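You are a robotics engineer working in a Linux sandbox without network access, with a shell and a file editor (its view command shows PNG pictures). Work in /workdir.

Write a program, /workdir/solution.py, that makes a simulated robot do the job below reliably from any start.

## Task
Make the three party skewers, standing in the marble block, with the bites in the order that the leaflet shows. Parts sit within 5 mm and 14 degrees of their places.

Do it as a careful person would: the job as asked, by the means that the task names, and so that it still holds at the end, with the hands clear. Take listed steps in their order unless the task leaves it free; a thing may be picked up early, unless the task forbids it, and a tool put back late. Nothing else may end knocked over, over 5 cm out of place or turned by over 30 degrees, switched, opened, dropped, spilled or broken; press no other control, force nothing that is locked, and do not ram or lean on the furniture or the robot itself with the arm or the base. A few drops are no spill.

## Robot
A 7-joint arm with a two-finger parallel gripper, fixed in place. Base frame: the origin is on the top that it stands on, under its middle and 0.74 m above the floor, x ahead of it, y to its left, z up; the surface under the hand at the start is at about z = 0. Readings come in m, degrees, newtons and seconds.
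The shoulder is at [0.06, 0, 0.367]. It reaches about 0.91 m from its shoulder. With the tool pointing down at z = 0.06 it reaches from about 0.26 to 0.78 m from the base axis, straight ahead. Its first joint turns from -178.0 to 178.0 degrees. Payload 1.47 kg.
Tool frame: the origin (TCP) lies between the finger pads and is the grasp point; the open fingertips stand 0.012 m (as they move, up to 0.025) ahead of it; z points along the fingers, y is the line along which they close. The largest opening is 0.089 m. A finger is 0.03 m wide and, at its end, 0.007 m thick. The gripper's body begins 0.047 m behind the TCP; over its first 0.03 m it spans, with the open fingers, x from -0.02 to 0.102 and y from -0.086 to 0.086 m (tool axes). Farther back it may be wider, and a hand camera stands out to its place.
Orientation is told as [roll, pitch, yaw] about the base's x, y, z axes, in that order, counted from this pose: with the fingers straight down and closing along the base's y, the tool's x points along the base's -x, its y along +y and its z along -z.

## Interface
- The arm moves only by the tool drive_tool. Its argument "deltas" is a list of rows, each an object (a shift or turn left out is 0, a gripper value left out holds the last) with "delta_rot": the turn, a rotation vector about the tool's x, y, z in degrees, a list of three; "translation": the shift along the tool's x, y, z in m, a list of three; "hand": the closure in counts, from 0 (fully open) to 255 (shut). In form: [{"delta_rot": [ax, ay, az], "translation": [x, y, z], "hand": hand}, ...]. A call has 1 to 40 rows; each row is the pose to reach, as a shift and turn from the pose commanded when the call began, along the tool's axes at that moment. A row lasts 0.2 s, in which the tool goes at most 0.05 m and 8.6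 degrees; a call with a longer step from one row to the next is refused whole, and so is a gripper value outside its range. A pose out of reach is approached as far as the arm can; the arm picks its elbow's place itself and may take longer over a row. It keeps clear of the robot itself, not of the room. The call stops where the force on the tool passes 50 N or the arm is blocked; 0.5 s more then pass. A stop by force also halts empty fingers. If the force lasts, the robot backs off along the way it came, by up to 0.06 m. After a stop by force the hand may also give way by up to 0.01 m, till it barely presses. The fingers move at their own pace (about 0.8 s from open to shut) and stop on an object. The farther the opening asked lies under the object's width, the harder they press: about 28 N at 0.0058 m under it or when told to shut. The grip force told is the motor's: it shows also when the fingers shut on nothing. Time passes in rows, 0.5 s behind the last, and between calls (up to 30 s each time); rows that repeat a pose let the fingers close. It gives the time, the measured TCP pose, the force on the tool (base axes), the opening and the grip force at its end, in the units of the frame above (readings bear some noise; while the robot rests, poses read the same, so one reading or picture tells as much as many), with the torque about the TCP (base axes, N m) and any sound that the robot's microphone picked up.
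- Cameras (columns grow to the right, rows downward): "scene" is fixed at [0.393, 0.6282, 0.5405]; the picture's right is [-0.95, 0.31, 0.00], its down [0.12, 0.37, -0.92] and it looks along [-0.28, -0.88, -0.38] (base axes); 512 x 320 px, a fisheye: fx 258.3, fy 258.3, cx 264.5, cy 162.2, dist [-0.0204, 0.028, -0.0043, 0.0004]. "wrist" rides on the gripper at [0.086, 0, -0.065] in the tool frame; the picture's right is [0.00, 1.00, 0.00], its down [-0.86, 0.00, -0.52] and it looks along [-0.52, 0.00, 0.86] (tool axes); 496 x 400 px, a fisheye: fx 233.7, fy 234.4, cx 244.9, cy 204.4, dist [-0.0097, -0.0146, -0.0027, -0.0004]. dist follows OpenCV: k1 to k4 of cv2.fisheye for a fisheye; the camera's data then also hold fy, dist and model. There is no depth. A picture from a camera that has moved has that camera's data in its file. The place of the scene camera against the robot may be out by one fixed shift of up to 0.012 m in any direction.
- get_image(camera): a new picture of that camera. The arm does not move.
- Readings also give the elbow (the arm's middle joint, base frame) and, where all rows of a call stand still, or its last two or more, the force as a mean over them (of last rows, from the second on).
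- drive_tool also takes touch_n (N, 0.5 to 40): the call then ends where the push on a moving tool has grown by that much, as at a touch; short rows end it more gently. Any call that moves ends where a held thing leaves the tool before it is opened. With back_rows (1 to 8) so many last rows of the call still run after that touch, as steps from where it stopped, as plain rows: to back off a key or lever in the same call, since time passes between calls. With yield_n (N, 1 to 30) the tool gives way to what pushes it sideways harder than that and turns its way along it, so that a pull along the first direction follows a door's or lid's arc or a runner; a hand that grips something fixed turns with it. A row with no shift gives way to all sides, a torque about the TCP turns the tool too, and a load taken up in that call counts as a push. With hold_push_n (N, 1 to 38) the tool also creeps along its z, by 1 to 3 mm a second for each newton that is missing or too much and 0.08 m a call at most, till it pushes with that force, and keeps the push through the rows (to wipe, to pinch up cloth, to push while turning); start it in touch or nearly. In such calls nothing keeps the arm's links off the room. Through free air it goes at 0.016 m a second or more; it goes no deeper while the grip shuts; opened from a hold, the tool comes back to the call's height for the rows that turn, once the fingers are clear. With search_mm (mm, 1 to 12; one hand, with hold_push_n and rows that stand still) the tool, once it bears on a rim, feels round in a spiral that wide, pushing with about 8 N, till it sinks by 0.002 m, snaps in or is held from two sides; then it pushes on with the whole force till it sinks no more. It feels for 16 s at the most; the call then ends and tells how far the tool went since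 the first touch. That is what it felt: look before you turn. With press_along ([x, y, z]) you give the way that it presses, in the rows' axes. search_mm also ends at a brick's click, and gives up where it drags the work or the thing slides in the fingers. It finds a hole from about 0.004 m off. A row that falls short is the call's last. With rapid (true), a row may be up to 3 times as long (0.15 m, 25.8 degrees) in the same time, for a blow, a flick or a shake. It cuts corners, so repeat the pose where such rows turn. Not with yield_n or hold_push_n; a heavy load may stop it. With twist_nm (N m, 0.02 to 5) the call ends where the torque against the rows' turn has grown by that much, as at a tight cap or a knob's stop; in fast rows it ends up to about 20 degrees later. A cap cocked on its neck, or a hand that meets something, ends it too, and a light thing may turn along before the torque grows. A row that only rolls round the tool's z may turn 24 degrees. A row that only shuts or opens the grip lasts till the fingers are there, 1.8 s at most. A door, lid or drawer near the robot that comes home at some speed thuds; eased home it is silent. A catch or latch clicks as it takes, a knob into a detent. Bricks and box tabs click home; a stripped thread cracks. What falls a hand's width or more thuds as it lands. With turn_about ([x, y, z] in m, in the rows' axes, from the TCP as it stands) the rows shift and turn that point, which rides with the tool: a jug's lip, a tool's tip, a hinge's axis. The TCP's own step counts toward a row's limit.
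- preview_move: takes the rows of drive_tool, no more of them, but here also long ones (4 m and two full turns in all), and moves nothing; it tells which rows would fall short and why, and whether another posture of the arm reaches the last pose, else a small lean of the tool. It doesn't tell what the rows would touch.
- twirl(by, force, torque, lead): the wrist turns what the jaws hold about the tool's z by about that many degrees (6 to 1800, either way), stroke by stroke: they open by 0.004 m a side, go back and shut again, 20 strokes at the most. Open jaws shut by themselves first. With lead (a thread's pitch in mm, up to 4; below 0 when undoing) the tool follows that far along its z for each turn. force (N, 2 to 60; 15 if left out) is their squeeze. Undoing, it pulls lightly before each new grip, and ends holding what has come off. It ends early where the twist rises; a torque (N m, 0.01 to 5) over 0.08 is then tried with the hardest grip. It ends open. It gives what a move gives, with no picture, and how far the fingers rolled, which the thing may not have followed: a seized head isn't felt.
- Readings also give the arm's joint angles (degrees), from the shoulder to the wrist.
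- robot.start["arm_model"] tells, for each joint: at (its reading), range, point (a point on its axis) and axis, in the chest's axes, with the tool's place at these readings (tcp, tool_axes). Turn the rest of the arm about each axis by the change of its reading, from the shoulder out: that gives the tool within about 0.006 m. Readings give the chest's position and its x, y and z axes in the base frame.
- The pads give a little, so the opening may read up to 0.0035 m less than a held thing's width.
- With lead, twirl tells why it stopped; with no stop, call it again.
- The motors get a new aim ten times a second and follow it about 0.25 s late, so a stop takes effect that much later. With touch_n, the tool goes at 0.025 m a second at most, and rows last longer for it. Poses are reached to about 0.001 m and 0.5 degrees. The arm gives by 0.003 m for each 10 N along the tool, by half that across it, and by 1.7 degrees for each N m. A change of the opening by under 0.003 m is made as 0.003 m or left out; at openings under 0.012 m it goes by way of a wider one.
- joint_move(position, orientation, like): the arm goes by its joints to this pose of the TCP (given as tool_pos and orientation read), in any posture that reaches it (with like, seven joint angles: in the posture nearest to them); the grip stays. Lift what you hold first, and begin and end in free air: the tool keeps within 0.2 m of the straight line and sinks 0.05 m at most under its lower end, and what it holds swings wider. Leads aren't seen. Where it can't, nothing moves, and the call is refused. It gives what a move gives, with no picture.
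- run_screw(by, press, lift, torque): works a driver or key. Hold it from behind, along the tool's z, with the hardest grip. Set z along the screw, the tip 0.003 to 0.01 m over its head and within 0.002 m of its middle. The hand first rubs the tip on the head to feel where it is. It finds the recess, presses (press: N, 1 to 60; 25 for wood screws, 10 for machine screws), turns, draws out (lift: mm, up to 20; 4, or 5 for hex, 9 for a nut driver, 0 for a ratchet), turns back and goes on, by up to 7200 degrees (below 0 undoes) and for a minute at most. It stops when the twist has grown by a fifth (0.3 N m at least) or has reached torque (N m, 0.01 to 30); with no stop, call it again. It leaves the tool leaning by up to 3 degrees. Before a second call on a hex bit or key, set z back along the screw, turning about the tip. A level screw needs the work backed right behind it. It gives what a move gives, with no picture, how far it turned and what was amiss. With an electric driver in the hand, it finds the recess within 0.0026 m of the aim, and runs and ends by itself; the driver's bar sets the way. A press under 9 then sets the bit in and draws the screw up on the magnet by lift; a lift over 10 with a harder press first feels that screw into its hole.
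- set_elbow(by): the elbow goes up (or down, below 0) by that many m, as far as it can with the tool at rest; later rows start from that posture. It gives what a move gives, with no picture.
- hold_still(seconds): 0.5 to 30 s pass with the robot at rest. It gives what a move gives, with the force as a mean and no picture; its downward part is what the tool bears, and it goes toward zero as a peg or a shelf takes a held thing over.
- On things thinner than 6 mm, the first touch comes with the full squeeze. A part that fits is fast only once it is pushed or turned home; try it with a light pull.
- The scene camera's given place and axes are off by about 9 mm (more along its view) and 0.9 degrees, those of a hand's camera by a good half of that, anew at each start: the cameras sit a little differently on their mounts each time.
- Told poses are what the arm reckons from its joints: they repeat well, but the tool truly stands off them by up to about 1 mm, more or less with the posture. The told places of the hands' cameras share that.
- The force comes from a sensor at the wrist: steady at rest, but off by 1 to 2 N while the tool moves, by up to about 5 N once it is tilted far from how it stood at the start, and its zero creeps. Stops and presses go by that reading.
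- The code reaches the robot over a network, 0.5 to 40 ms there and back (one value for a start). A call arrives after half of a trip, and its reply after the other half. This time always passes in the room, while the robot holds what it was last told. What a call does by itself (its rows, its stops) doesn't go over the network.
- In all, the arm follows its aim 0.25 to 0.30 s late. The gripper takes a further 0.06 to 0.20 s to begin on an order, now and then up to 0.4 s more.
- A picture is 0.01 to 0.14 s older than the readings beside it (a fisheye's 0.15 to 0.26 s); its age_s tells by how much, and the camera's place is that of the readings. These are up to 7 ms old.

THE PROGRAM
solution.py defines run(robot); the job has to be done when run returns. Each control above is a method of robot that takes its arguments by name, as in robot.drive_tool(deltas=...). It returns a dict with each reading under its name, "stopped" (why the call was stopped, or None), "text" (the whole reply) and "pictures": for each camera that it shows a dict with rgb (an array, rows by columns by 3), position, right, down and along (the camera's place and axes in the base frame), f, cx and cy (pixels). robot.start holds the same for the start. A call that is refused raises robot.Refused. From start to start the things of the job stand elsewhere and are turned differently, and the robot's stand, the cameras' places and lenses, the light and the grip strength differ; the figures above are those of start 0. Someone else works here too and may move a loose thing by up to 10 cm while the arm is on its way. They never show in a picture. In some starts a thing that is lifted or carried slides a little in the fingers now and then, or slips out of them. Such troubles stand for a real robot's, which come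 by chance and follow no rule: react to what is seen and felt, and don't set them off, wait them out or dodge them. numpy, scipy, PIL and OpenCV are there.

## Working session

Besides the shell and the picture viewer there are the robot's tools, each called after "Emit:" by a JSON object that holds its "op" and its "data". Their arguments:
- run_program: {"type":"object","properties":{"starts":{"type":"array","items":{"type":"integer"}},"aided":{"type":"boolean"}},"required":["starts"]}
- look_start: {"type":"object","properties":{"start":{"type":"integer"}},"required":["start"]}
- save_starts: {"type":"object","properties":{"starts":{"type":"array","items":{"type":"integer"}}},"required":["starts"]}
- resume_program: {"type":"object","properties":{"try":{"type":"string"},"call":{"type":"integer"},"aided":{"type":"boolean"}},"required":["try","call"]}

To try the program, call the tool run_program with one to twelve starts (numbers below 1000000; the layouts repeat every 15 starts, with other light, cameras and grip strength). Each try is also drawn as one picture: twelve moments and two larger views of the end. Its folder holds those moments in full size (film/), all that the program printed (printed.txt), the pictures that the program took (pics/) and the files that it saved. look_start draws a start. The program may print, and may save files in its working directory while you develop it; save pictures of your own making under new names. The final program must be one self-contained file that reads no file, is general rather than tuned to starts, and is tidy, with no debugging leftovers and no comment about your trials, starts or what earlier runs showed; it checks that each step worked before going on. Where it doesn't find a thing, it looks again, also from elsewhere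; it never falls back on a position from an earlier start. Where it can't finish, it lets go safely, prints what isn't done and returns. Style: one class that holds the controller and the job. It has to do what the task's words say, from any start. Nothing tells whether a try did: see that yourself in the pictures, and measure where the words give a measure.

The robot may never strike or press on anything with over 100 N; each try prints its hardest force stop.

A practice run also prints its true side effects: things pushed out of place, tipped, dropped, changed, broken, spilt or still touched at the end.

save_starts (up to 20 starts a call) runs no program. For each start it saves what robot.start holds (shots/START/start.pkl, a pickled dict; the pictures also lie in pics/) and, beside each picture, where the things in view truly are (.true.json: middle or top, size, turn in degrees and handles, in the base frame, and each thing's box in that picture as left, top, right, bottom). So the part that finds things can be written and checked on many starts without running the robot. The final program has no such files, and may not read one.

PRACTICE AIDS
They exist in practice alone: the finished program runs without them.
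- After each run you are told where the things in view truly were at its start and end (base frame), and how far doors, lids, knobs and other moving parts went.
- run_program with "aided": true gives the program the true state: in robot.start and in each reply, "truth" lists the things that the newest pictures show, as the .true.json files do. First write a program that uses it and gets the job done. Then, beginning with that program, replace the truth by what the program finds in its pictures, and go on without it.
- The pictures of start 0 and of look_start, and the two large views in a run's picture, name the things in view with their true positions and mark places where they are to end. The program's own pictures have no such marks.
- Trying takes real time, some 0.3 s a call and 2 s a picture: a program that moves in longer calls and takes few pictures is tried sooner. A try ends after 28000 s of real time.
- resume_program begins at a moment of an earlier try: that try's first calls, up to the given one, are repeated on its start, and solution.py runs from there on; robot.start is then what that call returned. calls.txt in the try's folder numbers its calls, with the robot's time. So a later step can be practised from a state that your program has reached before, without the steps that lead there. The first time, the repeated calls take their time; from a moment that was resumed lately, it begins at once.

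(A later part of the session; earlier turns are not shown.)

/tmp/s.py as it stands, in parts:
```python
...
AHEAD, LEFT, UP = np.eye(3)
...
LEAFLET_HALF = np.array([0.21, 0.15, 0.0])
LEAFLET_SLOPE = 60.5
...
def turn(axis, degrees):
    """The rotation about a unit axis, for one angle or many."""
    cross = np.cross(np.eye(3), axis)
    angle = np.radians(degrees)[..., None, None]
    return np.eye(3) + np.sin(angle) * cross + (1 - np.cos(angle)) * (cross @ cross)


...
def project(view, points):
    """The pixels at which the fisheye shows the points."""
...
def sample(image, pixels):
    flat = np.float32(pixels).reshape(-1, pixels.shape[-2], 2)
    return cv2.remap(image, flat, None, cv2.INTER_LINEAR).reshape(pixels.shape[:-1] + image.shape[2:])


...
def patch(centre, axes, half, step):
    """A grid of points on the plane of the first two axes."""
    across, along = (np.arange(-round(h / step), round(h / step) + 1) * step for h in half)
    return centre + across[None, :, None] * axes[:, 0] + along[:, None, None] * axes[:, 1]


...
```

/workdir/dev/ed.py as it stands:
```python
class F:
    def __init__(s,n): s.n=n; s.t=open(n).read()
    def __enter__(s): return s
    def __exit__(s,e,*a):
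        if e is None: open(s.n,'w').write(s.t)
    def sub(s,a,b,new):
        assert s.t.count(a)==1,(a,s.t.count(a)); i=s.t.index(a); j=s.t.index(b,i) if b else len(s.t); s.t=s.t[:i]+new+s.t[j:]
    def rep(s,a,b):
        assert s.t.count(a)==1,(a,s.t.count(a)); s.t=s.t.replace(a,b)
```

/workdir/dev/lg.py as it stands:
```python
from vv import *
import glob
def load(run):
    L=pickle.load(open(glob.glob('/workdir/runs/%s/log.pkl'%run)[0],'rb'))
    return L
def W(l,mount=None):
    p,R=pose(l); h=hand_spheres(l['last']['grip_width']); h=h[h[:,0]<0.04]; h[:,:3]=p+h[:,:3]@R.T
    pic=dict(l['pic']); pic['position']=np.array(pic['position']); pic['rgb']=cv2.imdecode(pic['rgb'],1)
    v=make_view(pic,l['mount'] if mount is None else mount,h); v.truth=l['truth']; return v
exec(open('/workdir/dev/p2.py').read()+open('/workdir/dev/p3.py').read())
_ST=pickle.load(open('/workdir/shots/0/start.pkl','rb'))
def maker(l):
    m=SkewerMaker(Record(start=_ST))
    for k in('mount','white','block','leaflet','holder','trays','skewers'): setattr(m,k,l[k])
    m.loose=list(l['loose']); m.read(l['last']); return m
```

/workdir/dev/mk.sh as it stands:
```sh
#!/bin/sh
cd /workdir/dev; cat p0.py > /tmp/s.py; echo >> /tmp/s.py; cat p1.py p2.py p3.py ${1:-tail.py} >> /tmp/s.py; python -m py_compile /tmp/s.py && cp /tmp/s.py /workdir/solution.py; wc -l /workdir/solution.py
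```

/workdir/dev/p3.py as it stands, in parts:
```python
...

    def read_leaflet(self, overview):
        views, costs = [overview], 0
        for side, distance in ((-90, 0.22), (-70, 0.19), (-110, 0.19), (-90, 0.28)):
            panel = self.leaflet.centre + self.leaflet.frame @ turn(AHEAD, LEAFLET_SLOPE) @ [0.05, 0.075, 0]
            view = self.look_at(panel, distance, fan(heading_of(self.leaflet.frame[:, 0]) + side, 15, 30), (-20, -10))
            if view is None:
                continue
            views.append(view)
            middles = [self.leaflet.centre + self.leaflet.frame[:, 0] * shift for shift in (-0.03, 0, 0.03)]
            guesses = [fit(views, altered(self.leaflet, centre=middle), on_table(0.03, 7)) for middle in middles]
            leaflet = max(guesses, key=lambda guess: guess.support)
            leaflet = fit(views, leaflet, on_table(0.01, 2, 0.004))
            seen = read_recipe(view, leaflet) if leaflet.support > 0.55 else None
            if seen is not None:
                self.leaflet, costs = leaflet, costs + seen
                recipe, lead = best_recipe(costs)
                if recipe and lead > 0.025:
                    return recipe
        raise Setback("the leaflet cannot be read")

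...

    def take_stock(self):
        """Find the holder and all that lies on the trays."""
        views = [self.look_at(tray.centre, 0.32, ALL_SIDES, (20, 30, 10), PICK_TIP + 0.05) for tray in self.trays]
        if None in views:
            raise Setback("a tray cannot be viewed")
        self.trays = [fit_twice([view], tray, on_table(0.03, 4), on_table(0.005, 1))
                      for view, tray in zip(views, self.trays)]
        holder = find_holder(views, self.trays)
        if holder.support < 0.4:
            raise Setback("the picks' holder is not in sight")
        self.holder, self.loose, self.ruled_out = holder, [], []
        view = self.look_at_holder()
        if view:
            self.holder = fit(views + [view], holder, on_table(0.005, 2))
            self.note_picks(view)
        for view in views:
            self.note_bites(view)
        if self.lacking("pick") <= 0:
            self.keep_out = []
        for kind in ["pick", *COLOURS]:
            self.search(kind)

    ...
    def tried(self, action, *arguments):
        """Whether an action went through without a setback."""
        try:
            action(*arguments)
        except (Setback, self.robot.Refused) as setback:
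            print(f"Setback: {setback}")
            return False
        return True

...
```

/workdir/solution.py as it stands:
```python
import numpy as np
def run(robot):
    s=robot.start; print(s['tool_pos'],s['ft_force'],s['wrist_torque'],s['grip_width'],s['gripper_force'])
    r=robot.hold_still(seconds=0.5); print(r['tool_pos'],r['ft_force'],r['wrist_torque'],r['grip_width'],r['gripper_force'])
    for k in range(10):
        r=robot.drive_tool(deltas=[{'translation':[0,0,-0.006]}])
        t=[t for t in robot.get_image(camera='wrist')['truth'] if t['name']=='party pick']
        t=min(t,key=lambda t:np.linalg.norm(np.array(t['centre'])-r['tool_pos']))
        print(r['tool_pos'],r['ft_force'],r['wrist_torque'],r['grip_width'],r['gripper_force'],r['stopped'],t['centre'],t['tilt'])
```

Emit:
{"op": "resume_program", "data": {"try": "029_start215", "call": 47, "aided": true}}

```text
start 215: the program ran to its end; ended at 78 s after 21 calls; force stops 0; side effects: none; picture: runs/030_start215/film.png
truly, at the start (base frame, m): marble block middle [0.471, -0.07, 0.016], turned -44.0 degrees; party pick middle [0.317, 0.216, 0.074], turned -41.0 degrees; cucumber chunk middle [0.249, 0.049, 0.012], turned -41.0 degrees; mozzarella pearl middle [0.636, -0.289, 0.015], turned -42.0 degrees; pierced tomato middle [0.685, -0.333, 0.016], turned -42.0 degrees; queen olive middle [0.587, -0.245, 0.015], turned -42.0 degrees; party pick middle [0.362, 0.177, 0.074], turned -41.0 degrees; salami chunk middle [0.298, 0.006, 0.012], turned -41.0 degrees; cheddar cube middle [0.2, 0.093, 0.014], turned -41.0 degrees; cucumber chunk middle [0.355, 0.069, 0.012], turned -41.0 degrees; pierced tomato middle [0.648, -0.178, 0.016], turned -42.0 degrees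; party pick middle [0.407, 0.137, 0.074], turned -41.0 degrees; cheddar cube middle [0.305, 0.113, 0.014], turned -41.0 degrees; salami chunk middle [0.256, 0.157, 0.012], turned -41.0 degrees; mozzarella pearl middle [0.746, -0.266, 0.015], turned -42.0 degrees; queen olive middle [0.697, -0.222, 0.015], turned -42.0 degrees
truly, at the end (base frame, m): marble block middle [0.471, -0.07, 0.016], turned -44.0 degrees; party pick middle [0.317, 0.216, 0.074], turned -41.0 degrees; cucumber chunk middle [0.249, 0.049, 0.012], turned -41.0 degrees; mozzarella pearl middle [0.636, -0.289, 0.015], turned -42.0 degrees; pierced tomato middle [0.685, -0.333, 0.016], turned -42.0 degrees; queen olive middle [0.587, -0.245, 0.015], turned -42.0 degrees; party pick middle [0.362, 0.177, 0.074], turned -41.0 degrees; salami chunk middle [0.298, 0.006, 0.012], turned -41.0 degrees; cheddar cube middle [0.2, 0.093, 0.014], turned -41.0 degrees; cucumber chunk middle [0.355, 0.069, 0.012], turned -41.0 degrees; pierced tomato middle [0.648, -0.178, 0.016], turned -42.0 degrees; party pick middle [0.406, 0.137, 0.074], turned -40.0 degrees; cheddar cube middle [0.305, 0.113, 0.014], turned -41.0 degrees; salami chunk middle [0.256, 0.157, 0.012], turned -41.0 degrees; mozzarella pearl middle [0.746, -0.266, 0.015], turned -42.0 degrees; queen olive middle [0.697, -0.222, 0.015], turned -42.0 degrees
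[0.4066, 0.136, 0.1312] [0.1, -0.2, -0.3] [0.04, 0.02, 0.0] 0.004 25.2
[0.4065, 0.136, 0.1312] [0.3, -0.2, -0.3] [0.04, 0.04, 0.0] 0.004 25.6
[0.4061, 0.1357, 0.137] [0.2, 0.0, -0.6] [-0.01, 0.03, -0.01] 0.004 25.0 None [0.406, 0.137, 0.08] 0
[0.4063, 0.1359, 0.143] [0.0, -0.1, -0.5] [0.01, 0.0, -0.01] 0.004 25.4 None [0.406, 0.137, 0.086] 0
[0.4063, 0.1359, 0.1489] [0.1, -0.1, -0.2] [0.01, 0.01, -0.01] 0.0043 0.0 None [0.406, 0.137, 0.074] 0
[0.4068, 0.1357, 0.1552] [0.2, -0.3, -0.5] [0.04, 0.02, -0.01] 0.0037 25.5 None [0.407, 0.136, 0.08] 0
[0.4065, 0.1356, 0.1609] [0.0, -0.1, -0.2] [0.01, 0.0, -0.02] 0.0037 25.6 None [0.407, 0.136, 0.086] 0
[0.4066, 0.1355, 0.1672] [0.0, -0.2, 0.0] [0.03, 0.0, 0.0] 0.004 0.4 None [0.406, 0.137, 0.074] 0
[0.407, 0.1357, 0.1732] [-0.2, 0.1, -0.5] [-0.02, -0.03, -0.01] 0.0 20.6 stopped in row 1: the held thing left the tool; the commanded pose is now the measured one [0.405, 0.136, 0.074] 1
[0.4065, 0.1358, 0.1789] [0.1, -0.2, -0.1] [0.02, 0.0, -0.01] 0.0 20.4 None [0.406, 0.137, 0.074] 0
[0.4069, 0.1357, 0.1857] [-0.1, -0.3, -0.5] [0.05, -0.01, -0.01] 0.0 21.5 None [0.406, 0.137, 0.074] 0
[0.4067, 0.136, 0.1911] [-0.1, -0.2, -0.2] [0.03, -0.02, -0.01] 0.0 20.8 None [0.406, 0.137, 0.074] 0
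```

```bash
cd /workdir/dev && python - <<'E'
from ed import F
with F('p3.py') as f:
    f.rep('''        """Whether an action went through without a setback."""''','''        """Whether an action went through without a setback; a picture that makes no sense counts as one."""''')
    f.rep('except (Setback, self.robot.Refused) as setback:','except (Setback, self.robot.Refused, ValueError, cv2.error) as setback:')
E
./mk.sh; awk 'length>120' /workdir/solution.py; python - <<'E'
from lg import *
L=load('029_start224')
for l in L:
    if l['tag']=='read_leaflet':
        im=cv2.imdecode(l['pic']['rgb'],1)[...,::-1]
        v=W(l); lf=[x for x in L if x['tag']=='take_stock'][0]['leaflet']
        face=lf.frame@turn(AHEAD,LEAFLET_SLOPE)
        px=project(v,patch(lf.centre+face@(LEAFLET_HALF*LEFT),face,LEAFLET_HALF[:2],0.0004))
        cv2.imwrite('/tmp/leaf.png',np.uint8(np.clip(sample(v.rgb,px)[::-1,:,::-1]*1.3,0,255))); break
E
```

```text
1580 /workdir/solution.py
```

View /tmp/leaf.png

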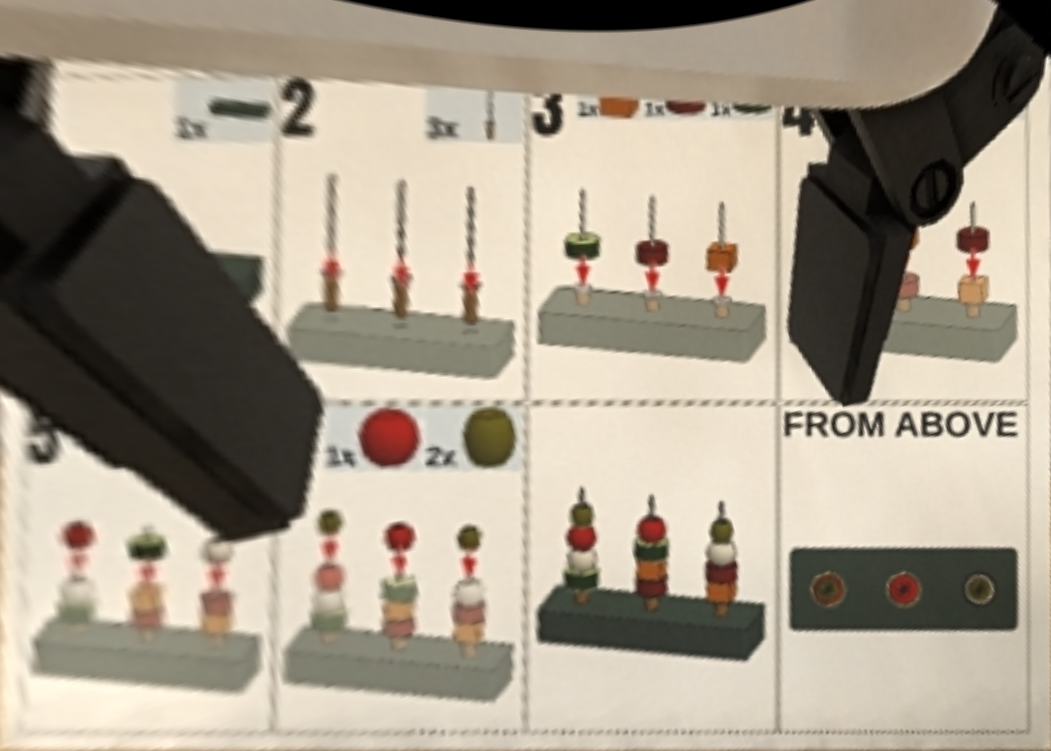

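Emit:
{"op": "run_program", "data": {"starts": [300,301,302,303,304,305,306,307,308,309,310,311]}}

```text
start 300: the program ran to its end; ended at 631 s after 450 calls; force stops 0; side effects: none; picture: runs/031_start300/film.png
truly, at the start (base frame, m): marble block middle [0.284, 0.358, 0.016], turned -101.0 degrees; party pick middle [0.389, 0.677, 0.074], turned -88.0 degrees; cucumber chunk middle [0.221, 0.612, 0.012], turned -88.0 degrees; mozzarella pearl middle [0.25, 0.082, 0.015], turned -89.0 degrees; pierced tomato middle [0.251, 0.016, 0.016], turned -89.0 degrees; queen olive middle [0.249, 0.148, 0.015], turned -89.0 degrees; party pick middle [0.391, 0.617, 0.074], turned -88.0 degrees; salami chunk middle [0.223, 0.546, 0.012], turned -88.0 degrees; cheddar cube middle [0.219, 0.677, 0.014], turned -88.0 degrees; cucumber chunk middle [0.308, 0.548, 0.012], turned -88.0 degrees; pierced tomato middle [0.339, 0.149, 0.016], turned -89.0 degrees; party pick middle [0.393, 0.557, 0.074], turned -88.0 degrees; cheddar cube middle [0.306, 0.614, 0.014], turned -88.0 degrees; salami chunk middle [0.304, 0.68, 0.012], turned -88.0 degrees; mozzarella pearl middle [0.341, 0.017, 0.015], turned -89.0 degrees; queen olive middle [0.34, 0.083, 0.015], turned -89.0 degrees
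truly, at the end (base frame, m): marble block middle [0.284, 0.358, 0.016], turned -101.0 degrees; party pick middle [0.271, 0.289, 0.078], turned 5.0 degrees; cucumber chunk middle [0.283, 0.357, 0.092], turned -83.0 degrees; mozzarella pearl middle [0.297, 0.427, 0.075], turned -157.0 degrees; pierced tomato middle [0.285, 0.357, 0.112], turned -36.0 degrees; queen olive middle [0.297, 0.426, 0.12], turned -144.0 degrees; party pick middle [0.284, 0.358, 0.078], turned -10.0 degrees; salami chunk middle [0.285, 0.358, 0.056], turned 8.0 degrees; cheddar cube middle [0.285, 0.357, 0.074], turned -10.0 degrees; cucumber chunk middle [0.297, 0.427, 0.056], turned -22.0 degrees; pierced tomato middle [0.297, 0.426, 0.098], turned -174.0 degrees; cheddar cube middle [0.271, 0.288, 0.058], turned -11.0 degrees; salami chunk middle [0.272, 0.289, 0.076], turned -24.0 degrees; mozzarella pearl middle [0.272, 0.289, 0.095], turned -40.0 degrees; queen olive middle [0.271, 0.288, 0.117], turned -54.0 degrees; pick tray middle [0.291, 0.614, 0.009], turned -88.0 degrees
Skewer 1: cucumber, mozzarella, tomato, olive
Skewer 2: salami, cheddar, cucumber, tomato
Skewer 3: cheddar, salami, mozzarella, olive

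start 301: the program ran to its end; ended at 653 s after 440 calls; force stops 0; side effects: none; picture: runs/031_start301/film.png
truly, at the start (base frame, m): marble block middle [0.276, -0.136, 0.016], turned -106.0 degrees; party pick middle [0.369, 0.192, 0.074], turned -85.0 degrees; cucumber chunk middle [0.204, 0.119, 0.012], turned -85.0 degrees; mozzarella pearl middle [0.237, -0.424, 0.015], turned -93.0 degrees; pierced tomato middle [0.234, -0.49, 0.016], turned -93.0 degrees; queen olive middle [0.241, -0.358, 0.015], turned -93.0 degrees; party pick middle [0.374, 0.132, 0.074], turned -85.0 degrees; salami chunk middle [0.21, 0.053, 0.012], turned -85.0 degrees; cheddar cube middle [0.199, 0.184, 0.014], turned -85.0 degrees; cucumber chunk middle [0.294, 0.06, 0.012], turned -85.0 degrees; pierced tomato middle [0.331, -0.363, 0.016], turned -93.0 degrees; party pick middle [0.378, 0.072, 0.074], turned -85.0 degrees; cheddar cube middle [0.289, 0.125, 0.014], turned -85.0 degrees; salami chunk middle [0.284, 0.191, 0.012], turned -85.0 degrees; mozzarella pearl middle [0.323, -0.495, 0.015], turned -93.0 degrees; queen olive middle [0.327, -0.429, 0.015], turned -93.0 degrees
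truly, at the end (base frame, m): marble block middle [0.276, -0.136, 0.016], turned -106.0 degrees; party pick middle [0.257, -0.203, 0.078], turned -175.0 degrees; cucumber chunk middle [0.277, -0.135, 0.092], turned -130.0 degrees; mozzarella pearl middle [0.295, -0.069, 0.075], turned -66.0 degrees; pierced tomato middle [0.277, -0.136, 0.112], turned -20.0 degrees; queen olive middle [0.295, -0.069, 0.12], turned -166.0 degrees; party pick middle [0.276, -0.136, 0.078], turned -159.0 degrees; salami chunk middle [0.277, -0.136, 0.056], turned -175.0 degrees; cheddar cube middle [0.276, -0.136, 0.074], turned -106.0 degrees; cucumber chunk middle [0.296, -0.068, 0.056], turned -176.0 degrees; pierced tomato middle [0.295, -0.069, 0.098], turned -112.0 degrees; cheddar cube middle [0.257, -0.203, 0.058], turned -106.0 degrees; salami chunk middle [0.257, -0.203, 0.076], turned 154.0 degrees; mozzarella pearl middle [0.257, -0.203, 0.095], turned -138.0 degrees; queen olive middle [0.257, -0.203, 0.117], turned -95.0 degrees; party skewers leaflet middle [0.57, -0.147, 0.133], turned -92.0 degrees
Skewer 1: cucumber, mozzarella, tomato, olive
Skewer 2: salami, cheddar, cucumber, tomato
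Skewer 3: cheddar, salami, mozzarella, olive

start 302: the program ran to its end; ended at 705 s after 485 calls; force stops 0; side effects: none; picture: runs/031_start302/film.png
truly, at the start (base frame, m): marble block middle [0.415, -0.055, 0.016], turned -35.0 degrees; party pick middle [0.308, 0.259, 0.074], turned -45.0 degrees; cucumber chunk middle [0.231, 0.096, 0.012], turned -45.0 degrees; mozzarella pearl middle [0.598, -0.26, 0.015], turned -41.0 degrees; pierced tomato middle [0.648, -0.304, 0.016], turned -41.0 degrees; queen olive middle [0.549, -0.216, 0.015], turned -41.0 degrees; party pick middle [0.351, 0.216, 0.074], turned -45.0 degrees; salami chunk middle [0.277, 0.049, 0.012], turned -45.0 degrees; cheddar cube middle [0.184, 0.143, 0.014], turned -45.0 degrees; cucumber chunk middle [0.337, 0.11, 0.012], turned -45.0 degrees; pierced tomato middle [0.609, -0.149, 0.016], turned -41.0 degrees; party pick middle [0.393, 0.174, 0.074], turned -45.0 degrees; cheddar cube middle [0.291, 0.156, 0.014], turned -45.0 degrees; salami chunk middle [0.244, 0.203, 0.012], turned -45.0 degrees; mozzarella pearl middle [0.707, -0.236, 0.015], turned -41.0 degrees; queen olive middle [0.658, -0.192, 0.015], turned -41.0 degrees
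truly, at the end (base frame, m): marble block middle [0.415, -0.055, 0.016], turned -35.0 degrees; party pick middle [0.473, -0.096, 0.078], turned -159.0 degrees; cucumber chunk middle [0.416, -0.056, 0.092], turned -35.0 degrees; mozzarella pearl middle [0.358, -0.015, 0.075], turned -130.0 degrees; pierced tomato middle [0.416, -0.056, 0.112], turned -138.0 degrees; queen olive middle [0.358, -0.015, 0.12], turned -141.0 degrees; party pick middle [0.415, -0.056, 0.078], turned -125.0 degrees; salami chunk middle [0.416, -0.056, 0.056], turned -7.0 degrees; cheddar cube middle [0.415, -0.056, 0.074], turned -35.0 degrees; cucumber chunk middle [0.358, -0.016, 0.056], turned 69.0 degrees; pierced tomato middle [0.358, -0.016, 0.098], turned 4.0 degrees; cheddar cube middle [0.473, -0.095, 0.058], turned 54.0 degrees; salami chunk middle [0.473, -0.096, 0.076], turned -124.0 degrees; mozzarella pearl middle [0.474, -0.096, 0.095], turned -136.0 degrees; queen olive middle [0.473, -0.096, 0.117], turned -58.0 degrees; bite tray middle [0.628, -0.226, 0.006], turned -41.0 degrees
Setback: the cheddar is not in the fingers
Setback: the tomato is not where it was
Skewer 1: cucumber, mozzarella, tomato, olive
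Skewer 2: salami, cheddar, cucumber, tomato
Skewer 3: cheddar, salami, mozzarella, olive

start 303: the program ran to its end; ended at 713 s after 489 calls; force stops 0; side effects: none; picture: runs/031_start303/film.png
truly, at the start (base frame, m): marble block middle [0.439, 0.076, 0.016], turned -141.0 degrees; party pick middle [0.74, 0.205, 0.074], turned -145.0 degrees; cucumber chunk middle [0.594, 0.31, 0.012], turned -145.0 degrees; mozzarella pearl middle [0.249, -0.095, 0.015], turned -134.0 degrees; pierced tomato middle [0.202, -0.142, 0.016], turned -134.0 degrees; queen olive middle [0.295, -0.047, 0.015], turned -134.0 degrees; party pick middle [0.69, 0.17, 0.074], turned -145.0 degrees; salami chunk middle [0.539, 0.273, 0.012], turned -145.0 degrees; cheddar cube middle [0.648, 0.348, 0.014], turned -145.0 degrees; cucumber chunk middle [0.588, 0.203, 0.012], turned -145.0 degrees; pierced tomato middle [0.359, -0.11, 0.016], turned -134.0 degrees; party pick middle [0.641, 0.136, 0.074], turned -145.0 degrees; cheddar cube middle [0.642, 0.24, 0.014], turned -145.0 degrees; salami chunk middle [0.696, 0.278, 0.012], turned -145.0 degrees; mozzarella pearl middle [0.267, -0.205, 0.015], turned -134.0 degrees; queen olive middle [0.313, -0.158, 0.015], turned -134.0 degrees
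truly, at the end (base frame, m): marble block middle [0.397, 0.122, 0.016], turned -142.0 degrees; party pick middle [0.341, 0.079, 0.078], turned 91.0 degrees; cucumber chunk middle [0.396, 0.123, 0.092], turned -137.0 degrees; mozzarella pearl middle [0.452, 0.166, 0.075], turned 161.0 degrees; pierced tomato middle [0.397, 0.122, 0.112], turned -97.0 degrees; queen olive middle [0.452, 0.166, 0.12], turned 144.0 degrees; party pick middle [0.397, 0.122, 0.078], turned -88.0 degrees; salami chunk middle [0.397, 0.122, 0.056], turned -48.0 degrees; cheddar cube middle [0.397, 0.122, 0.074], turned -53.0 degrees; cucumber chunk middle [0.453, 0.165, 0.056], turned -77.0 degrees; pierced tomato middle [0.453, 0.165, 0.098], turned 151.0 degrees; cheddar cube middle [0.341, 0.08, 0.058], turned -142.0 degrees; salami chunk middle [0.342, 0.079, 0.076], turned 109.0 degrees; mozzarella pearl middle [0.342, 0.08, 0.095], turned -82.0 degrees; queen olive middle [0.342, 0.079, 0.117], turned -79.0 degrees; pick tray middle [0.633, 0.253, 0.009], turned -145.0 degrees
Setback: the views of the block disagree
Setback: the salami is not in the fingers
Skewer 1: cucumber, mozzarella, tomato, olive
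Skewer 2: salami, cheddar, cucumber, tomato
Skewer 3: cheddar, salami, mozzarella, olive

start 304: the program ran to its end; ended at 700 s after 497 calls; force stops 0; side effects: none; picture: runs/031_start304/film.png
truly, at the start (base frame, m): marble block middle [0.452, -0.052, 0.016], turned -73.0 degrees; party pick middle [0.296, 0.246, 0.074], turned -40.0 degrees; cucumber chunk middle [0.232, 0.077, 0.012], turned -40.0 degrees; mozzarella pearl middle [0.606, -0.273, 0.015], turned -40.0 degrees; pierced tomato middle [0.656, -0.316, 0.016], turned -40.0 degrees; queen olive middle [0.555, -0.231, 0.015], turned -40.0 degrees; party pick middle [0.342, 0.207, 0.074], turned -40.0 degrees; salami chunk middle [0.283, 0.035, 0.012], turned -40.0 degrees; cheddar cube middle [0.182, 0.12, 0.014], turned -40.0 degrees; cucumber chunk middle [0.337, 0.1, 0.012], turned -40.0 degrees; pierced tomato middle [0.614, -0.162, 0.016], turned -40.0 degrees; party pick middle [0.388, 0.169, 0.074], turned -40.0 degrees; cheddar cube middle [0.287, 0.142, 0.014], turned -40.0 degrees; salami chunk middle [0.236, 0.185, 0.012], turned -40.0 degrees; mozzarella pearl middle [0.714, -0.247, 0.015], turned -40.0 degrees; queen olive middle [0.664, -0.205, 0.015], turned -40.0 degrees
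truly, at the end (base frame, m): marble block middle [0.452, -0.052, 0.016], turned -73.0 degrees; party pick middle [0.473, -0.119, 0.078], turned -128.0 degrees; cucumber chunk middle [0.453, -0.052, 0.092], turned -20.0 degrees; mozzarella pearl middle [0.432, 0.016, 0.075], turned -144.0 degrees; pierced tomato middle [0.452, -0.052, 0.112], turned 6.0 degrees; queen olive middle [0.432, 0.016, 0.12], turned -145.0 degrees; party pick middle [0.452, -0.052, 0.078], turned -128.0 degrees; salami chunk middle [0.453, -0.052, 0.056], turned 22.0 degrees; cheddar cube middle [0.453, -0.051, 0.074], turned 17.0 degrees; cucumber chunk middle [0.432, 0.016, 0.056], turned -8.0 degrees; pierced tomato middle [0.432, 0.016, 0.098], turned -111.0 degrees; cheddar cube middle [0.472, -0.119, 0.058], turned -73.0 degrees; salami chunk middle [0.473, -0.119, 0.076], turned -10.0 degrees; mozzarella pearl middle [0.473, -0.119, 0.095], turned 21.0 degrees; queen olive middle [0.473, -0.119, 0.117], turned -86.0 degrees; party skewers leaflet middle [0.653, 0.141, 0.133], turned -43.0 degrees
Setback: the pick is not in the fingers
Setback: the cucumber is not in the fingers
Setback: the cucumber is not in the fingers
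Skewer 1: cucumber, mozzarella, tomato, olive
Skewer 2: salami, cheddar, cucumber, tomato
Skewer 3: cheddar, salami, mozzarella, olive

start 305: the program ran to its end; ended at 624 s after 450 calls; force stops 0; side effects: none; picture: runs/031_start305/film.png
truly, at the start (base frame, m): marble block middle [0.471, -0.07, 0.016], turned -44.0 degrees; party pick middle [0.317, 0.216, 0.074], turned -41.0 degrees; cucumber chunk middle [0.249, 0.049, 0.012], turned -41.0 degrees; mozzarella pearl middle [0.636, -0.289, 0.015], turned -42.0 degrees; pierced tomato middle [0.685, -0.333, 0.016], turned -42.0 degrees; queen olive middle [0.587, -0.245, 0.015], turned -42.0 degrees; party pick middle [0.362, 0.177, 0.074], turned -41.0 degrees; salami chunk middle [0.298, 0.006, 0.012], turned -41.0 degrees; cheddar cube middle [0.2, 0.093, 0.014], turned -41.0 degrees; cucumber chunk middle [0.355, 0.069, 0.012], turned -41.0 degrees; pierced tomato middle [0.648, -0.178, 0.016], turned -42.0 degrees; party pick middle [0.407, 0.137, 0.074], turned -41.0 degrees; cheddar cube middle [0.305, 0.113, 0.014], turned -41.0 degrees; salami chunk middle [0.256, 0.157, 0.012], turned -41.0 degrees; mozzarella pearl middle [0.746, -0.266, 0.015], turned -42.0 degrees; queen olive middle [0.697, -0.222, 0.015], turned -42.0 degrees
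truly, at the end (base frame, m): marble block middle [0.471, -0.07, 0.016], turned -44.0 degrees; party pick middle [0.521, -0.118, 0.078], turned -60.0 degrees; cucumber chunk middle [0.471, -0.07, 0.092], turned -11.0 degrees; mozzarella pearl middle [0.421, -0.021, 0.075], turned -131.0 degrees; pierced tomato middle [0.472, -0.07, 0.112], turned -131.0 degrees; queen olive middle [0.421, -0.021, 0.12], turned -146.0 degrees; party pick middle [0.471, -0.07, 0.078], turned -117.0 degrees; salami chunk middle [0.471, -0.07, 0.056], turned 49.0 degrees; cheddar cube middle [0.471, -0.07, 0.074], turned 46.0 degrees; cucumber chunk middle [0.421, -0.021, 0.056], turned -70.0 degrees; pierced tomato middle [0.421, -0.021, 0.098], turned -98.0 degrees; cheddar cube middle [0.521, -0.118, 0.058], turned 47.0 degrees; salami chunk middle [0.522, -0.118, 0.076], turned -144.0 degrees; mozzarella pearl middle [0.522, -0.118, 0.095], turned -145.0 degrees; queen olive middle [0.522, -0.118, 0.117], turned -68.0 degrees; pick tray middle [0.296, 0.102, 0.009], turned -42.0 degrees
Skewer 1: cucumber, mozzarella, tomato, olive
Skewer 2: salami, cheddar, cucumber, tomato
Skewer 3: cheddar, salami, mozzarella, olive

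start 306: the program ran to its end; ended at 684 s after 481 calls; force stops 0; side effects: none; picture: runs/031_start306/film.png
truly, at the start (base frame, m): marble block middle [0.456, 0.28, 0.016], turned -7.0 degrees; party pick middle [0.142, 0.394, 0.074], turned 2.0 degrees; cucumber chunk middle [0.206, 0.225, 0.012], turned 2.0 degrees; mozzarella pearl middle [0.701, 0.24, 0.015], turned -3.0 degrees; pierced tomato middle [0.767, 0.237, 0.016], turned -3.0 degrees; queen olive middle [0.635, 0.244, 0.015], turned -3.0 degrees; party pick middle [0.201, 0.395, 0.074], turned 2.0 degrees; salami chunk middle [0.272, 0.227, 0.012], turned 2.0 degrees; cheddar cube middle [0.14, 0.224, 0.014], turned 2.0 degrees; cucumber chunk middle [0.27, 0.312, 0.012], turned 2.0 degrees; pierced tomato middle [0.64, 0.334, 0.016], turned -3.0 degrees; party pick middle [0.261, 0.397, 0.074], turned 2.0 degrees; cheddar cube middle [0.204, 0.31, 0.014], turned 2.0 degrees; salami chunk middle [0.138, 0.309, 0.012], turned 2.0 degrees; mozzarella pearl middle [0.772, 0.327, 0.015], turned -3.0 degrees; queen olive middle [0.706, 0.33, 0.015], turned -3.0 degrees
truly, at the end (base frame, m): marble block middle [0.461, 0.347, 0.016], turned -9.0 degrees; party pick middle [0.531, 0.336, 0.078], turned -27.0 degrees; cucumber chunk middle [0.462, 0.347, 0.092], turned -24.0 degrees; mozzarella pearl middle [0.393, 0.358, 0.075], turned -61.0 degrees; pierced tomato middle [0.462, 0.347, 0.112], turned -102.0 degrees; queen olive middle [0.393, 0.359, 0.12], turned -103.0 degrees; party pick middle [0.461, 0.347, 0.078], turned -68.0 degrees; salami chunk middle [0.461, 0.346, 0.056], turned 99.0 degrees; cheddar cube middle [0.462, 0.346, 0.074], turned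 -9.0 degrees; cucumber chunk middle [0.393, 0.357, 0.056], turned -67.0 degrees; pierced tomato middle [0.393, 0.359, 0.098], turned -50.0 degrees; party pick middle [0.392, 0.358, 0.078], turned 112.0 degrees; cheddar cube middle [0.531, 0.335, 0.058], turned 81.0 degrees; salami chunk middle [0.531, 0.336, 0.076], turned -81.0 degrees; mozzarella pearl middle [0.531, 0.336, 0.095], turned -103.0 degrees; queen olive middle [0.531, 0.336, 0.117], turned -74.0 degrees
Setback: the views of the block disagree
Skewer 1: cucumber, mozzarella, tomato, olive
Skewer 2: salami, cheddar, cucumber, tomato
Skewer 3: cheddar, salami, mozzarella, olive

start 307: the program ran to its end; ended at 619 s after 446 calls; force stops 0; side effects: none; picture: runs/031_start307/film.png
truly, at the start (base frame, m): marble block middle [0.422, -0.053, 0.016], turned -43.0 degrees; party pick middle [0.295, 0.265, 0.074], turned -43.0 degrees; cucumber chunk middle [0.222, 0.1, 0.012], turned -43.0 degrees; mozzarella pearl middle [0.609, -0.247, 0.015], turned -45.0 degrees; pierced tomato middle [0.655, -0.293, 0.016], turned -45.0 degrees; queen olive middle [0.562, -0.2, 0.015], turned -45.0 degrees; party pick middle [0.338, 0.224, 0.074], turned -43.0 degrees; salami chunk middle [0.27, 0.055, 0.012], turned -43.0 degrees; cheddar cube middle [0.174, 0.146, 0.014], turned -43.0 degrees; cucumber chunk middle [0.328, 0.117, 0.012], turned -43.0 degrees; pierced tomato middle [0.626, -0.136, 0.016], turned -45.0 degrees; party pick middle [0.382, 0.183, 0.074], turned -43.0 degrees; cheddar cube middle [0.28, 0.162, 0.014], turned -43.0 degrees; salami chunk middle [0.232, 0.207, 0.012], turned -43.0 degrees; mozzarella pearl middle [0.719, -0.23, 0.015], turned -45.0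 degrees; queen olive middle [0.672, -0.183, 0.015], turned -45.0 degrees
truly, at the end (base frame, m): marble block middle [0.422, -0.053, 0.016], turned -43.0 degrees; party pick middle [0.473, -0.102, 0.078], turned -170.0 degrees; cucumber chunk middle [0.422, -0.054, 0.092], turned -24.0 degrees; mozzarella pearl middle [0.371, -0.005, 0.075], turned -138.0 degrees; pierced tomato middle [0.421, -0.054, 0.112], turned -134.0 degrees; queen olive middle [0.371, -0.006, 0.12], turned -148.0 degrees; party pick middle [0.422, -0.054, 0.078], turned -134.0 degrees; salami chunk middle [0.422, -0.054, 0.056], turned 3.0 degrees; cheddar cube middle [0.422, -0.054, 0.074], turned -43.0 degrees; cucumber chunk middle [0.371, -0.005, 0.056], turned 47.0 degrees; pierced tomato middle [0.371, -0.005, 0.098], turned -102.0 degrees; party pick middle [0.371, -0.005, 0.078], turned 82.0 degrees; cheddar cube middle [0.473, -0.102, 0.058], turned -44.0 degrees; salami chunk middle [0.472, -0.101, 0.076], turned -115.0 degrees; mozzarella pearl middle [0.473, -0.102, 0.095], turned -149.0 degrees; queen olive middle [0.472, -0.102, 0.117], turned -73.0 degrees
Skewer 1: cucumber, mozzarella, tomato, olive
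Skewer 2: salami, cheddar, cucumber, tomato
Skewer 3: cheddar, salami, mozzarella, olive

start 308: the program ran to its end; ended at 655 s after 449 calls; force stops 0; side effects: none; picture: runs/031_start308/film.png
truly, at the start (base frame, m): marble block middle [0.286, 0.146, 0.016], turned -114.0 degrees; party pick middle [0.362, 0.495, 0.074], turned -84.0 degrees; cucumber chunk middle [0.2, 0.416, 0.012], turned -84.0 degrees; mozzarella pearl middle [0.241, -0.127, 0.015], turned -85.0 degrees; pierced tomato middle [0.247, -0.193, 0.016], turned -85.0 degrees; queen olive middle [0.235, -0.061, 0.015], turned -85.0 degrees; party pick middle [0.368, 0.435, 0.074], turned -84.0 degrees; salami chunk middle [0.207, 0.351, 0.012], turned -84.0 degrees; cheddar cube middle [0.192, 0.482, 0.014], turned -84.0 degrees; cucumber chunk middle [0.291, 0.36, 0.012], turned -84.0 degrees; pierced tomato middle [0.325, -0.053, 0.016], turned -85.0 degrees; party pick middle [0.375, 0.376, 0.074], turned -84.0 degrees; cheddar cube middle [0.284, 0.426, 0.014], turned -84.0 degrees; salami chunk middle [0.277, 0.492, 0.012], turned -84.0 degrees; mozzarella pearl middle [0.336, -0.185, 0.015], turned -85.0 degrees; queen olive middle [0.331, -0.119, 0.015], turned -85.0 degrees
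truly, at the end (base frame, m): marble block middle [0.286, 0.146, 0.016], turned -114.0 degrees; party pick middle [0.257, 0.082, 0.078], turned -61.0 degrees; cucumber chunk middle [0.286, 0.146, 0.092], turned -106.0 degrees; mozzarella pearl middle [0.314, 0.21, 0.075], turned -19.0 degrees; pierced tomato middle [0.286, 0.146, 0.112], turned -34.0 degrees; queen olive middle [0.314, 0.21, 0.12], turned -48.0 degrees; party pick middle [0.286, 0.146, 0.078], turned -61.0 degrees; salami chunk middle [0.285, 0.146, 0.056], turned -78.0 degrees; cheddar cube middle [0.286, 0.146, 0.074], turned -113.0 degrees; cucumber chunk middle [0.314, 0.21, 0.056], turned -48.0 degrees; pierced tomato middle [0.314, 0.21, 0.098], turned -17.0 degrees; cheddar cube middle [0.257, 0.082, 0.058], turned -114.0 degrees; salami chunk middle [0.258, 0.082, 0.076], turned 132.0 degrees; mozzarella pearl middle [0.257, 0.082, 0.095], turned -32.0 degrees; queen olive middle [0.257, 0.082, 0.117], turned -33.0 degrees; party skewers leaflet middle [0.556, 0.147, 0.133], turned -92.0 degrees
Setback: the cheddar is not where it was
Skewer 1: cucumber, mozzarella, tomato, olive
Skewer 2: salami, cheddar, cucumber, tomato
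Skewer 3: cheddar, salami, mozzarella, olive

start 309: the program ran to its end; ended at 633 s after 450 calls; force stops 0; side effects: none; picture: runs/031_start309/film.png
truly, at the start (base frame, m): marble block middle [0.438, -0.062, 0.016], turned -61.0 degrees; party pick middle [0.311, 0.236, 0.074], turned -44.0 degrees; cucumber chunk middle [0.235, 0.072, 0.012], turned -44.0 degrees; mozzarella pearl middle [0.611, -0.258, 0.015], turned -47.0 degrees; pierced tomato middle [0.657, -0.306, 0.016], turned -47.0 degrees; queen olive middle [0.566, -0.21, 0.015], turned -47.0 degrees; party pick middle [0.354, 0.194, 0.074], turned -44.0 degrees; salami chunk middle [0.283, 0.026, 0.012], turned -44.0 degrees; cheddar cube middle [0.188, 0.118, 0.014], turned -44.0 degrees; cucumber chunk middle [0.342, 0.087, 0.012], turned -44.0 degrees; pierced tomato middle [0.631, -0.148, 0.016], turned -47.0 degrees; party pick middle [0.397, 0.152, 0.074], turned -44.0 degrees; cheddar cube middle [0.295, 0.133, 0.014], turned -44.0 degrees; salami chunk middle [0.247, 0.179, 0.012], turned -44.0 degrees; mozzarella pearl middle [0.722, -0.244, 0.015], turned -47.0 degrees; queen olive middle [0.676, -0.196, 0.015], turned -47.0 degrees
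truly, at the end (base frame, m): marble block middle [0.438, -0.062, 0.016], turned -61.0 degrees; party pick middle [0.472, -0.124, 0.078], turned -46.0 degrees; cucumber chunk middle [0.439, -0.062, 0.092], turned -32.0 degrees; mozzarella pearl middle [0.405, -0.001, 0.075], turned -144.0 degrees; pierced tomato middle [0.438, -0.062, 0.112], turned -159.0 degrees; queen olive middle [0.405, -0.001, 0.12], turned -111.0 degrees; party pick middle [0.438, -0.063, 0.078], turned -120.0 degrees; salami chunk middle [0.437, -0.063, 0.056], turned 45.0 degrees; cheddar cube middle [0.437, -0.063, 0.074], turned -62.0 degrees; cucumber chunk middle [0.404, -0.001, 0.056], turned 25.0 degrees; pierced tomato middle [0.405, -0.001, 0.098], turned -103.0 degrees; cheddar cube middle [0.472, -0.125, 0.058], turned -61.0 degrees; salami chunk middle [0.471, -0.125, 0.076], turned -166.0 degrees; mozzarella pearl middle [0.471, -0.125, 0.095], turned -154.0 degrees; queen olive middle [0.471, -0.125, 0.117], turned -93.0 degrees; pick tray middle [0.284, 0.123, 0.009], turned -44.0 degrees
Skewer 1: cucumber, mozzarella, tomato, olive
Skewer 2: salami, cheddar, cucumber, tomato
Skewer 3: cheddar, salami, mozzarella, olive

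start 310: the program ran to its end; ended at 672 s after 478 calls; force stops 0; side effects: none; picture: runs/031_start310/film.png
truly, at the start (base frame, m): marble block middle [0.437, -0.067, 0.016], turned -51.0 degrees; party pick middle [0.301, 0.238, 0.074], turned -48.0 degrees; cucumber chunk middle [0.214, 0.08, 0.012], turned -48.0 degrees; mozzarella pearl middle [0.61, -0.267, 0.015], turned -46.0 degrees; pierced tomato middle [0.656, -0.315, 0.016], turned -46.0 degrees; queen olive middle [0.565, -0.219, 0.015], turned -46.0 degrees; party pick middle [0.341, 0.193, 0.074], turned -48.0 degrees; salami chunk middle [0.258, 0.031, 0.012], turned -48.0 degrees; cheddar cube middle [0.17, 0.129, 0.014], turned -48.0 degrees; cucumber chunk middle [0.322, 0.088, 0.012], turned -48.0 degrees; pierced tomato middle [0.63, -0.157, 0.016], turned -46.0 degrees; party pick middle [0.381, 0.149, 0.074], turned -48.0 degrees; cheddar cube middle [0.278, 0.137, 0.014], turned -48.0 degrees; salami chunk middle [0.234, 0.186, 0.012], turned -48.0 degrees; mozzarella pearl middle [0.721, -0.253, 0.015], turned -46.0 degrees; queen olive middle [0.675, -0.205, 0.015], turned -46.0 degrees
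truly, at the end (base frame, m): marble block middle [0.437, -0.067, 0.016], turned -51.0 degrees; party pick middle [0.481, -0.121, 0.078], turned -70.0 degrees; cucumber chunk middle [0.437, -0.066, 0.092], turned -39.0 degrees; mozzarella pearl middle [0.392, -0.012, 0.075], turned -149.0 degrees; pierced tomato middle [0.436, -0.067, 0.112], turned -142.0 degrees; queen olive middle [0.392, -0.012, 0.12], turned -154.0 degrees; party pick middle [0.436, -0.067, 0.078], turned -106.0 degrees; salami chunk middle [0.436, -0.067, 0.056], turned 51.0 degrees; cheddar cube middle [0.436, -0.066, 0.074], turned -51.0 degrees; cucumber chunk middle [0.392, -0.012, 0.056], turned -77.0 degrees; pierced tomato middle [0.392, -0.012, 0.098], turned -109.0 degrees; party pick middle [0.393, -0.012, 0.078], turned 75.0 degrees; cheddar cube middle [0.481, -0.121, 0.058], turned -51.0 degrees; salami chunk middle [0.48, -0.121, 0.076], turned -128.0 degrees; mozzarella pearl middle [0.48, -0.122, 0.095], turned -142.0 degrees; queen olive middle [0.48, -0.122, 0.117], turned -79.0 degrees
Setback: the cucumber is not in the fingers
Setback: the cucumber is not on its seat
Skewer 1: cucumber, mozzarella, tomato, olive
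Skewer 2: salami, cheddar, cucumber, tomato
Skewer 3: cheddar, salami, mozzarella, olive

start 311: the program ran to its end; ended at 625 s after 456 calls; force stops 0; side effects: none; picture: runs/031_start311/film.png
truly, at the start (base frame, m): marble block middle [0.472, -0.086, 0.016], turned -57.0 degrees; party pick middle [0.309, 0.223, 0.074], turned -40.0 degrees; cucumber chunk middle [0.246, 0.054, 0.012], turned -40.0 degrees; mozzarella pearl middle [0.644, -0.282, 0.015], turned -45.0 degrees; pierced tomato middle [0.691, -0.329, 0.016], turned -45.0 degrees; queen olive middle [0.598, -0.235, 0.015], turned -45.0 degrees; party pick middle [0.355, 0.185, 0.074], turned -40.0 degrees; salami chunk middle [0.296, 0.012, 0.012], turned -40.0 degrees; cheddar cube middle [0.195, 0.097, 0.014], turned -40.0 degrees; cucumber chunk middle [0.351, 0.077, 0.012], turned -40.0 degrees; pierced tomato middle [0.661, -0.172, 0.016], turned -45.0 degrees; party pick middle [0.401, 0.146, 0.074], turned -40.0 degrees; cheddar cube middle [0.3, 0.119, 0.014], turned -40.0 degrees; salami chunk middle [0.25, 0.162, 0.012], turned -40.0 degrees; mozzarella pearl middle [0.754, -0.265, 0.015], turned -45.0 degrees; queen olive middle [0.708, -0.219, 0.015], turned -45.0 degrees
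truly, at the end (base frame, m): marble block middle [0.472, -0.086, 0.016], turned -57.0 degrees; party pick middle [0.51, -0.144, 0.078], turned -147.0 degrees; cucumber chunk middle [0.472, -0.085, 0.092], turned -23.0 degrees; mozzarella pearl middle [0.434, -0.027, 0.075], turned -147.0 degrees; pierced tomato middle [0.472, -0.085, 0.112], turned -147.0 degrees; queen olive middle [0.434, -0.027, 0.12], turned -87.0 degrees; party pick middle [0.472, -0.086, 0.078], turned -112.0 degrees; salami chunk middle [0.472, -0.085, 0.056], turned 38.0 degrees; cheddar cube middle [0.471, -0.086, 0.074], turned 33.0 degrees; cucumber chunk middle [0.433, -0.027, 0.056], turned 25.0 degrees; pierced tomato middle [0.434, -0.027, 0.098], turned -115.0 degrees; party pick middle [0.433, -0.027, 0.078], turned -111.0 degrees; cheddar cube middle [0.51, -0.144, 0.058], turned 34.0 degrees; salami chunk middle [0.511, -0.144, 0.076], turned -156.0 degrees; mozzarella pearl middle [0.511, -0.144, 0.095], turned -146.0 degrees; queen olive middle [0.51, -0.145, 0.117], turned -85.0 degrees
Skewer 1: cucumber, mozzarella, tomato, olive
Skewer 2: salami, cheddar, cucumber, tomato
Skewer 3: cheddar, salami, mozzarella, olive
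```

```bash
cd /workdir/runs/031_start310 && ls . film && ls pics | wc -l && cat printed.txt | head -20 && ls pics | tail -5
```

```text
.:
calls.txt
film
film.png
pics
printed.txt
solution.py

film:
00_0s.png
01_31s.png
02_69s.png
03_104s.png
04_132s.png
05_163s.png
06_211s.png
07_261s.png
08_327s.png
09_453s.png
10_563s.png
11_672s.png
226
Setback: the cucumber is not in the fingers
Setback: the cucumber is not on its seat
Skewer 1: cucumber, mozzarella, tomato, olive
Skewer 2: salami, cheddar, cucumber, tomato
Skewer 3: cheddar, salami, mozzarella, olive
516_wrist.png
522_wrist.json
522_wrist.png
525_wrist.json
525_wrist.png
```

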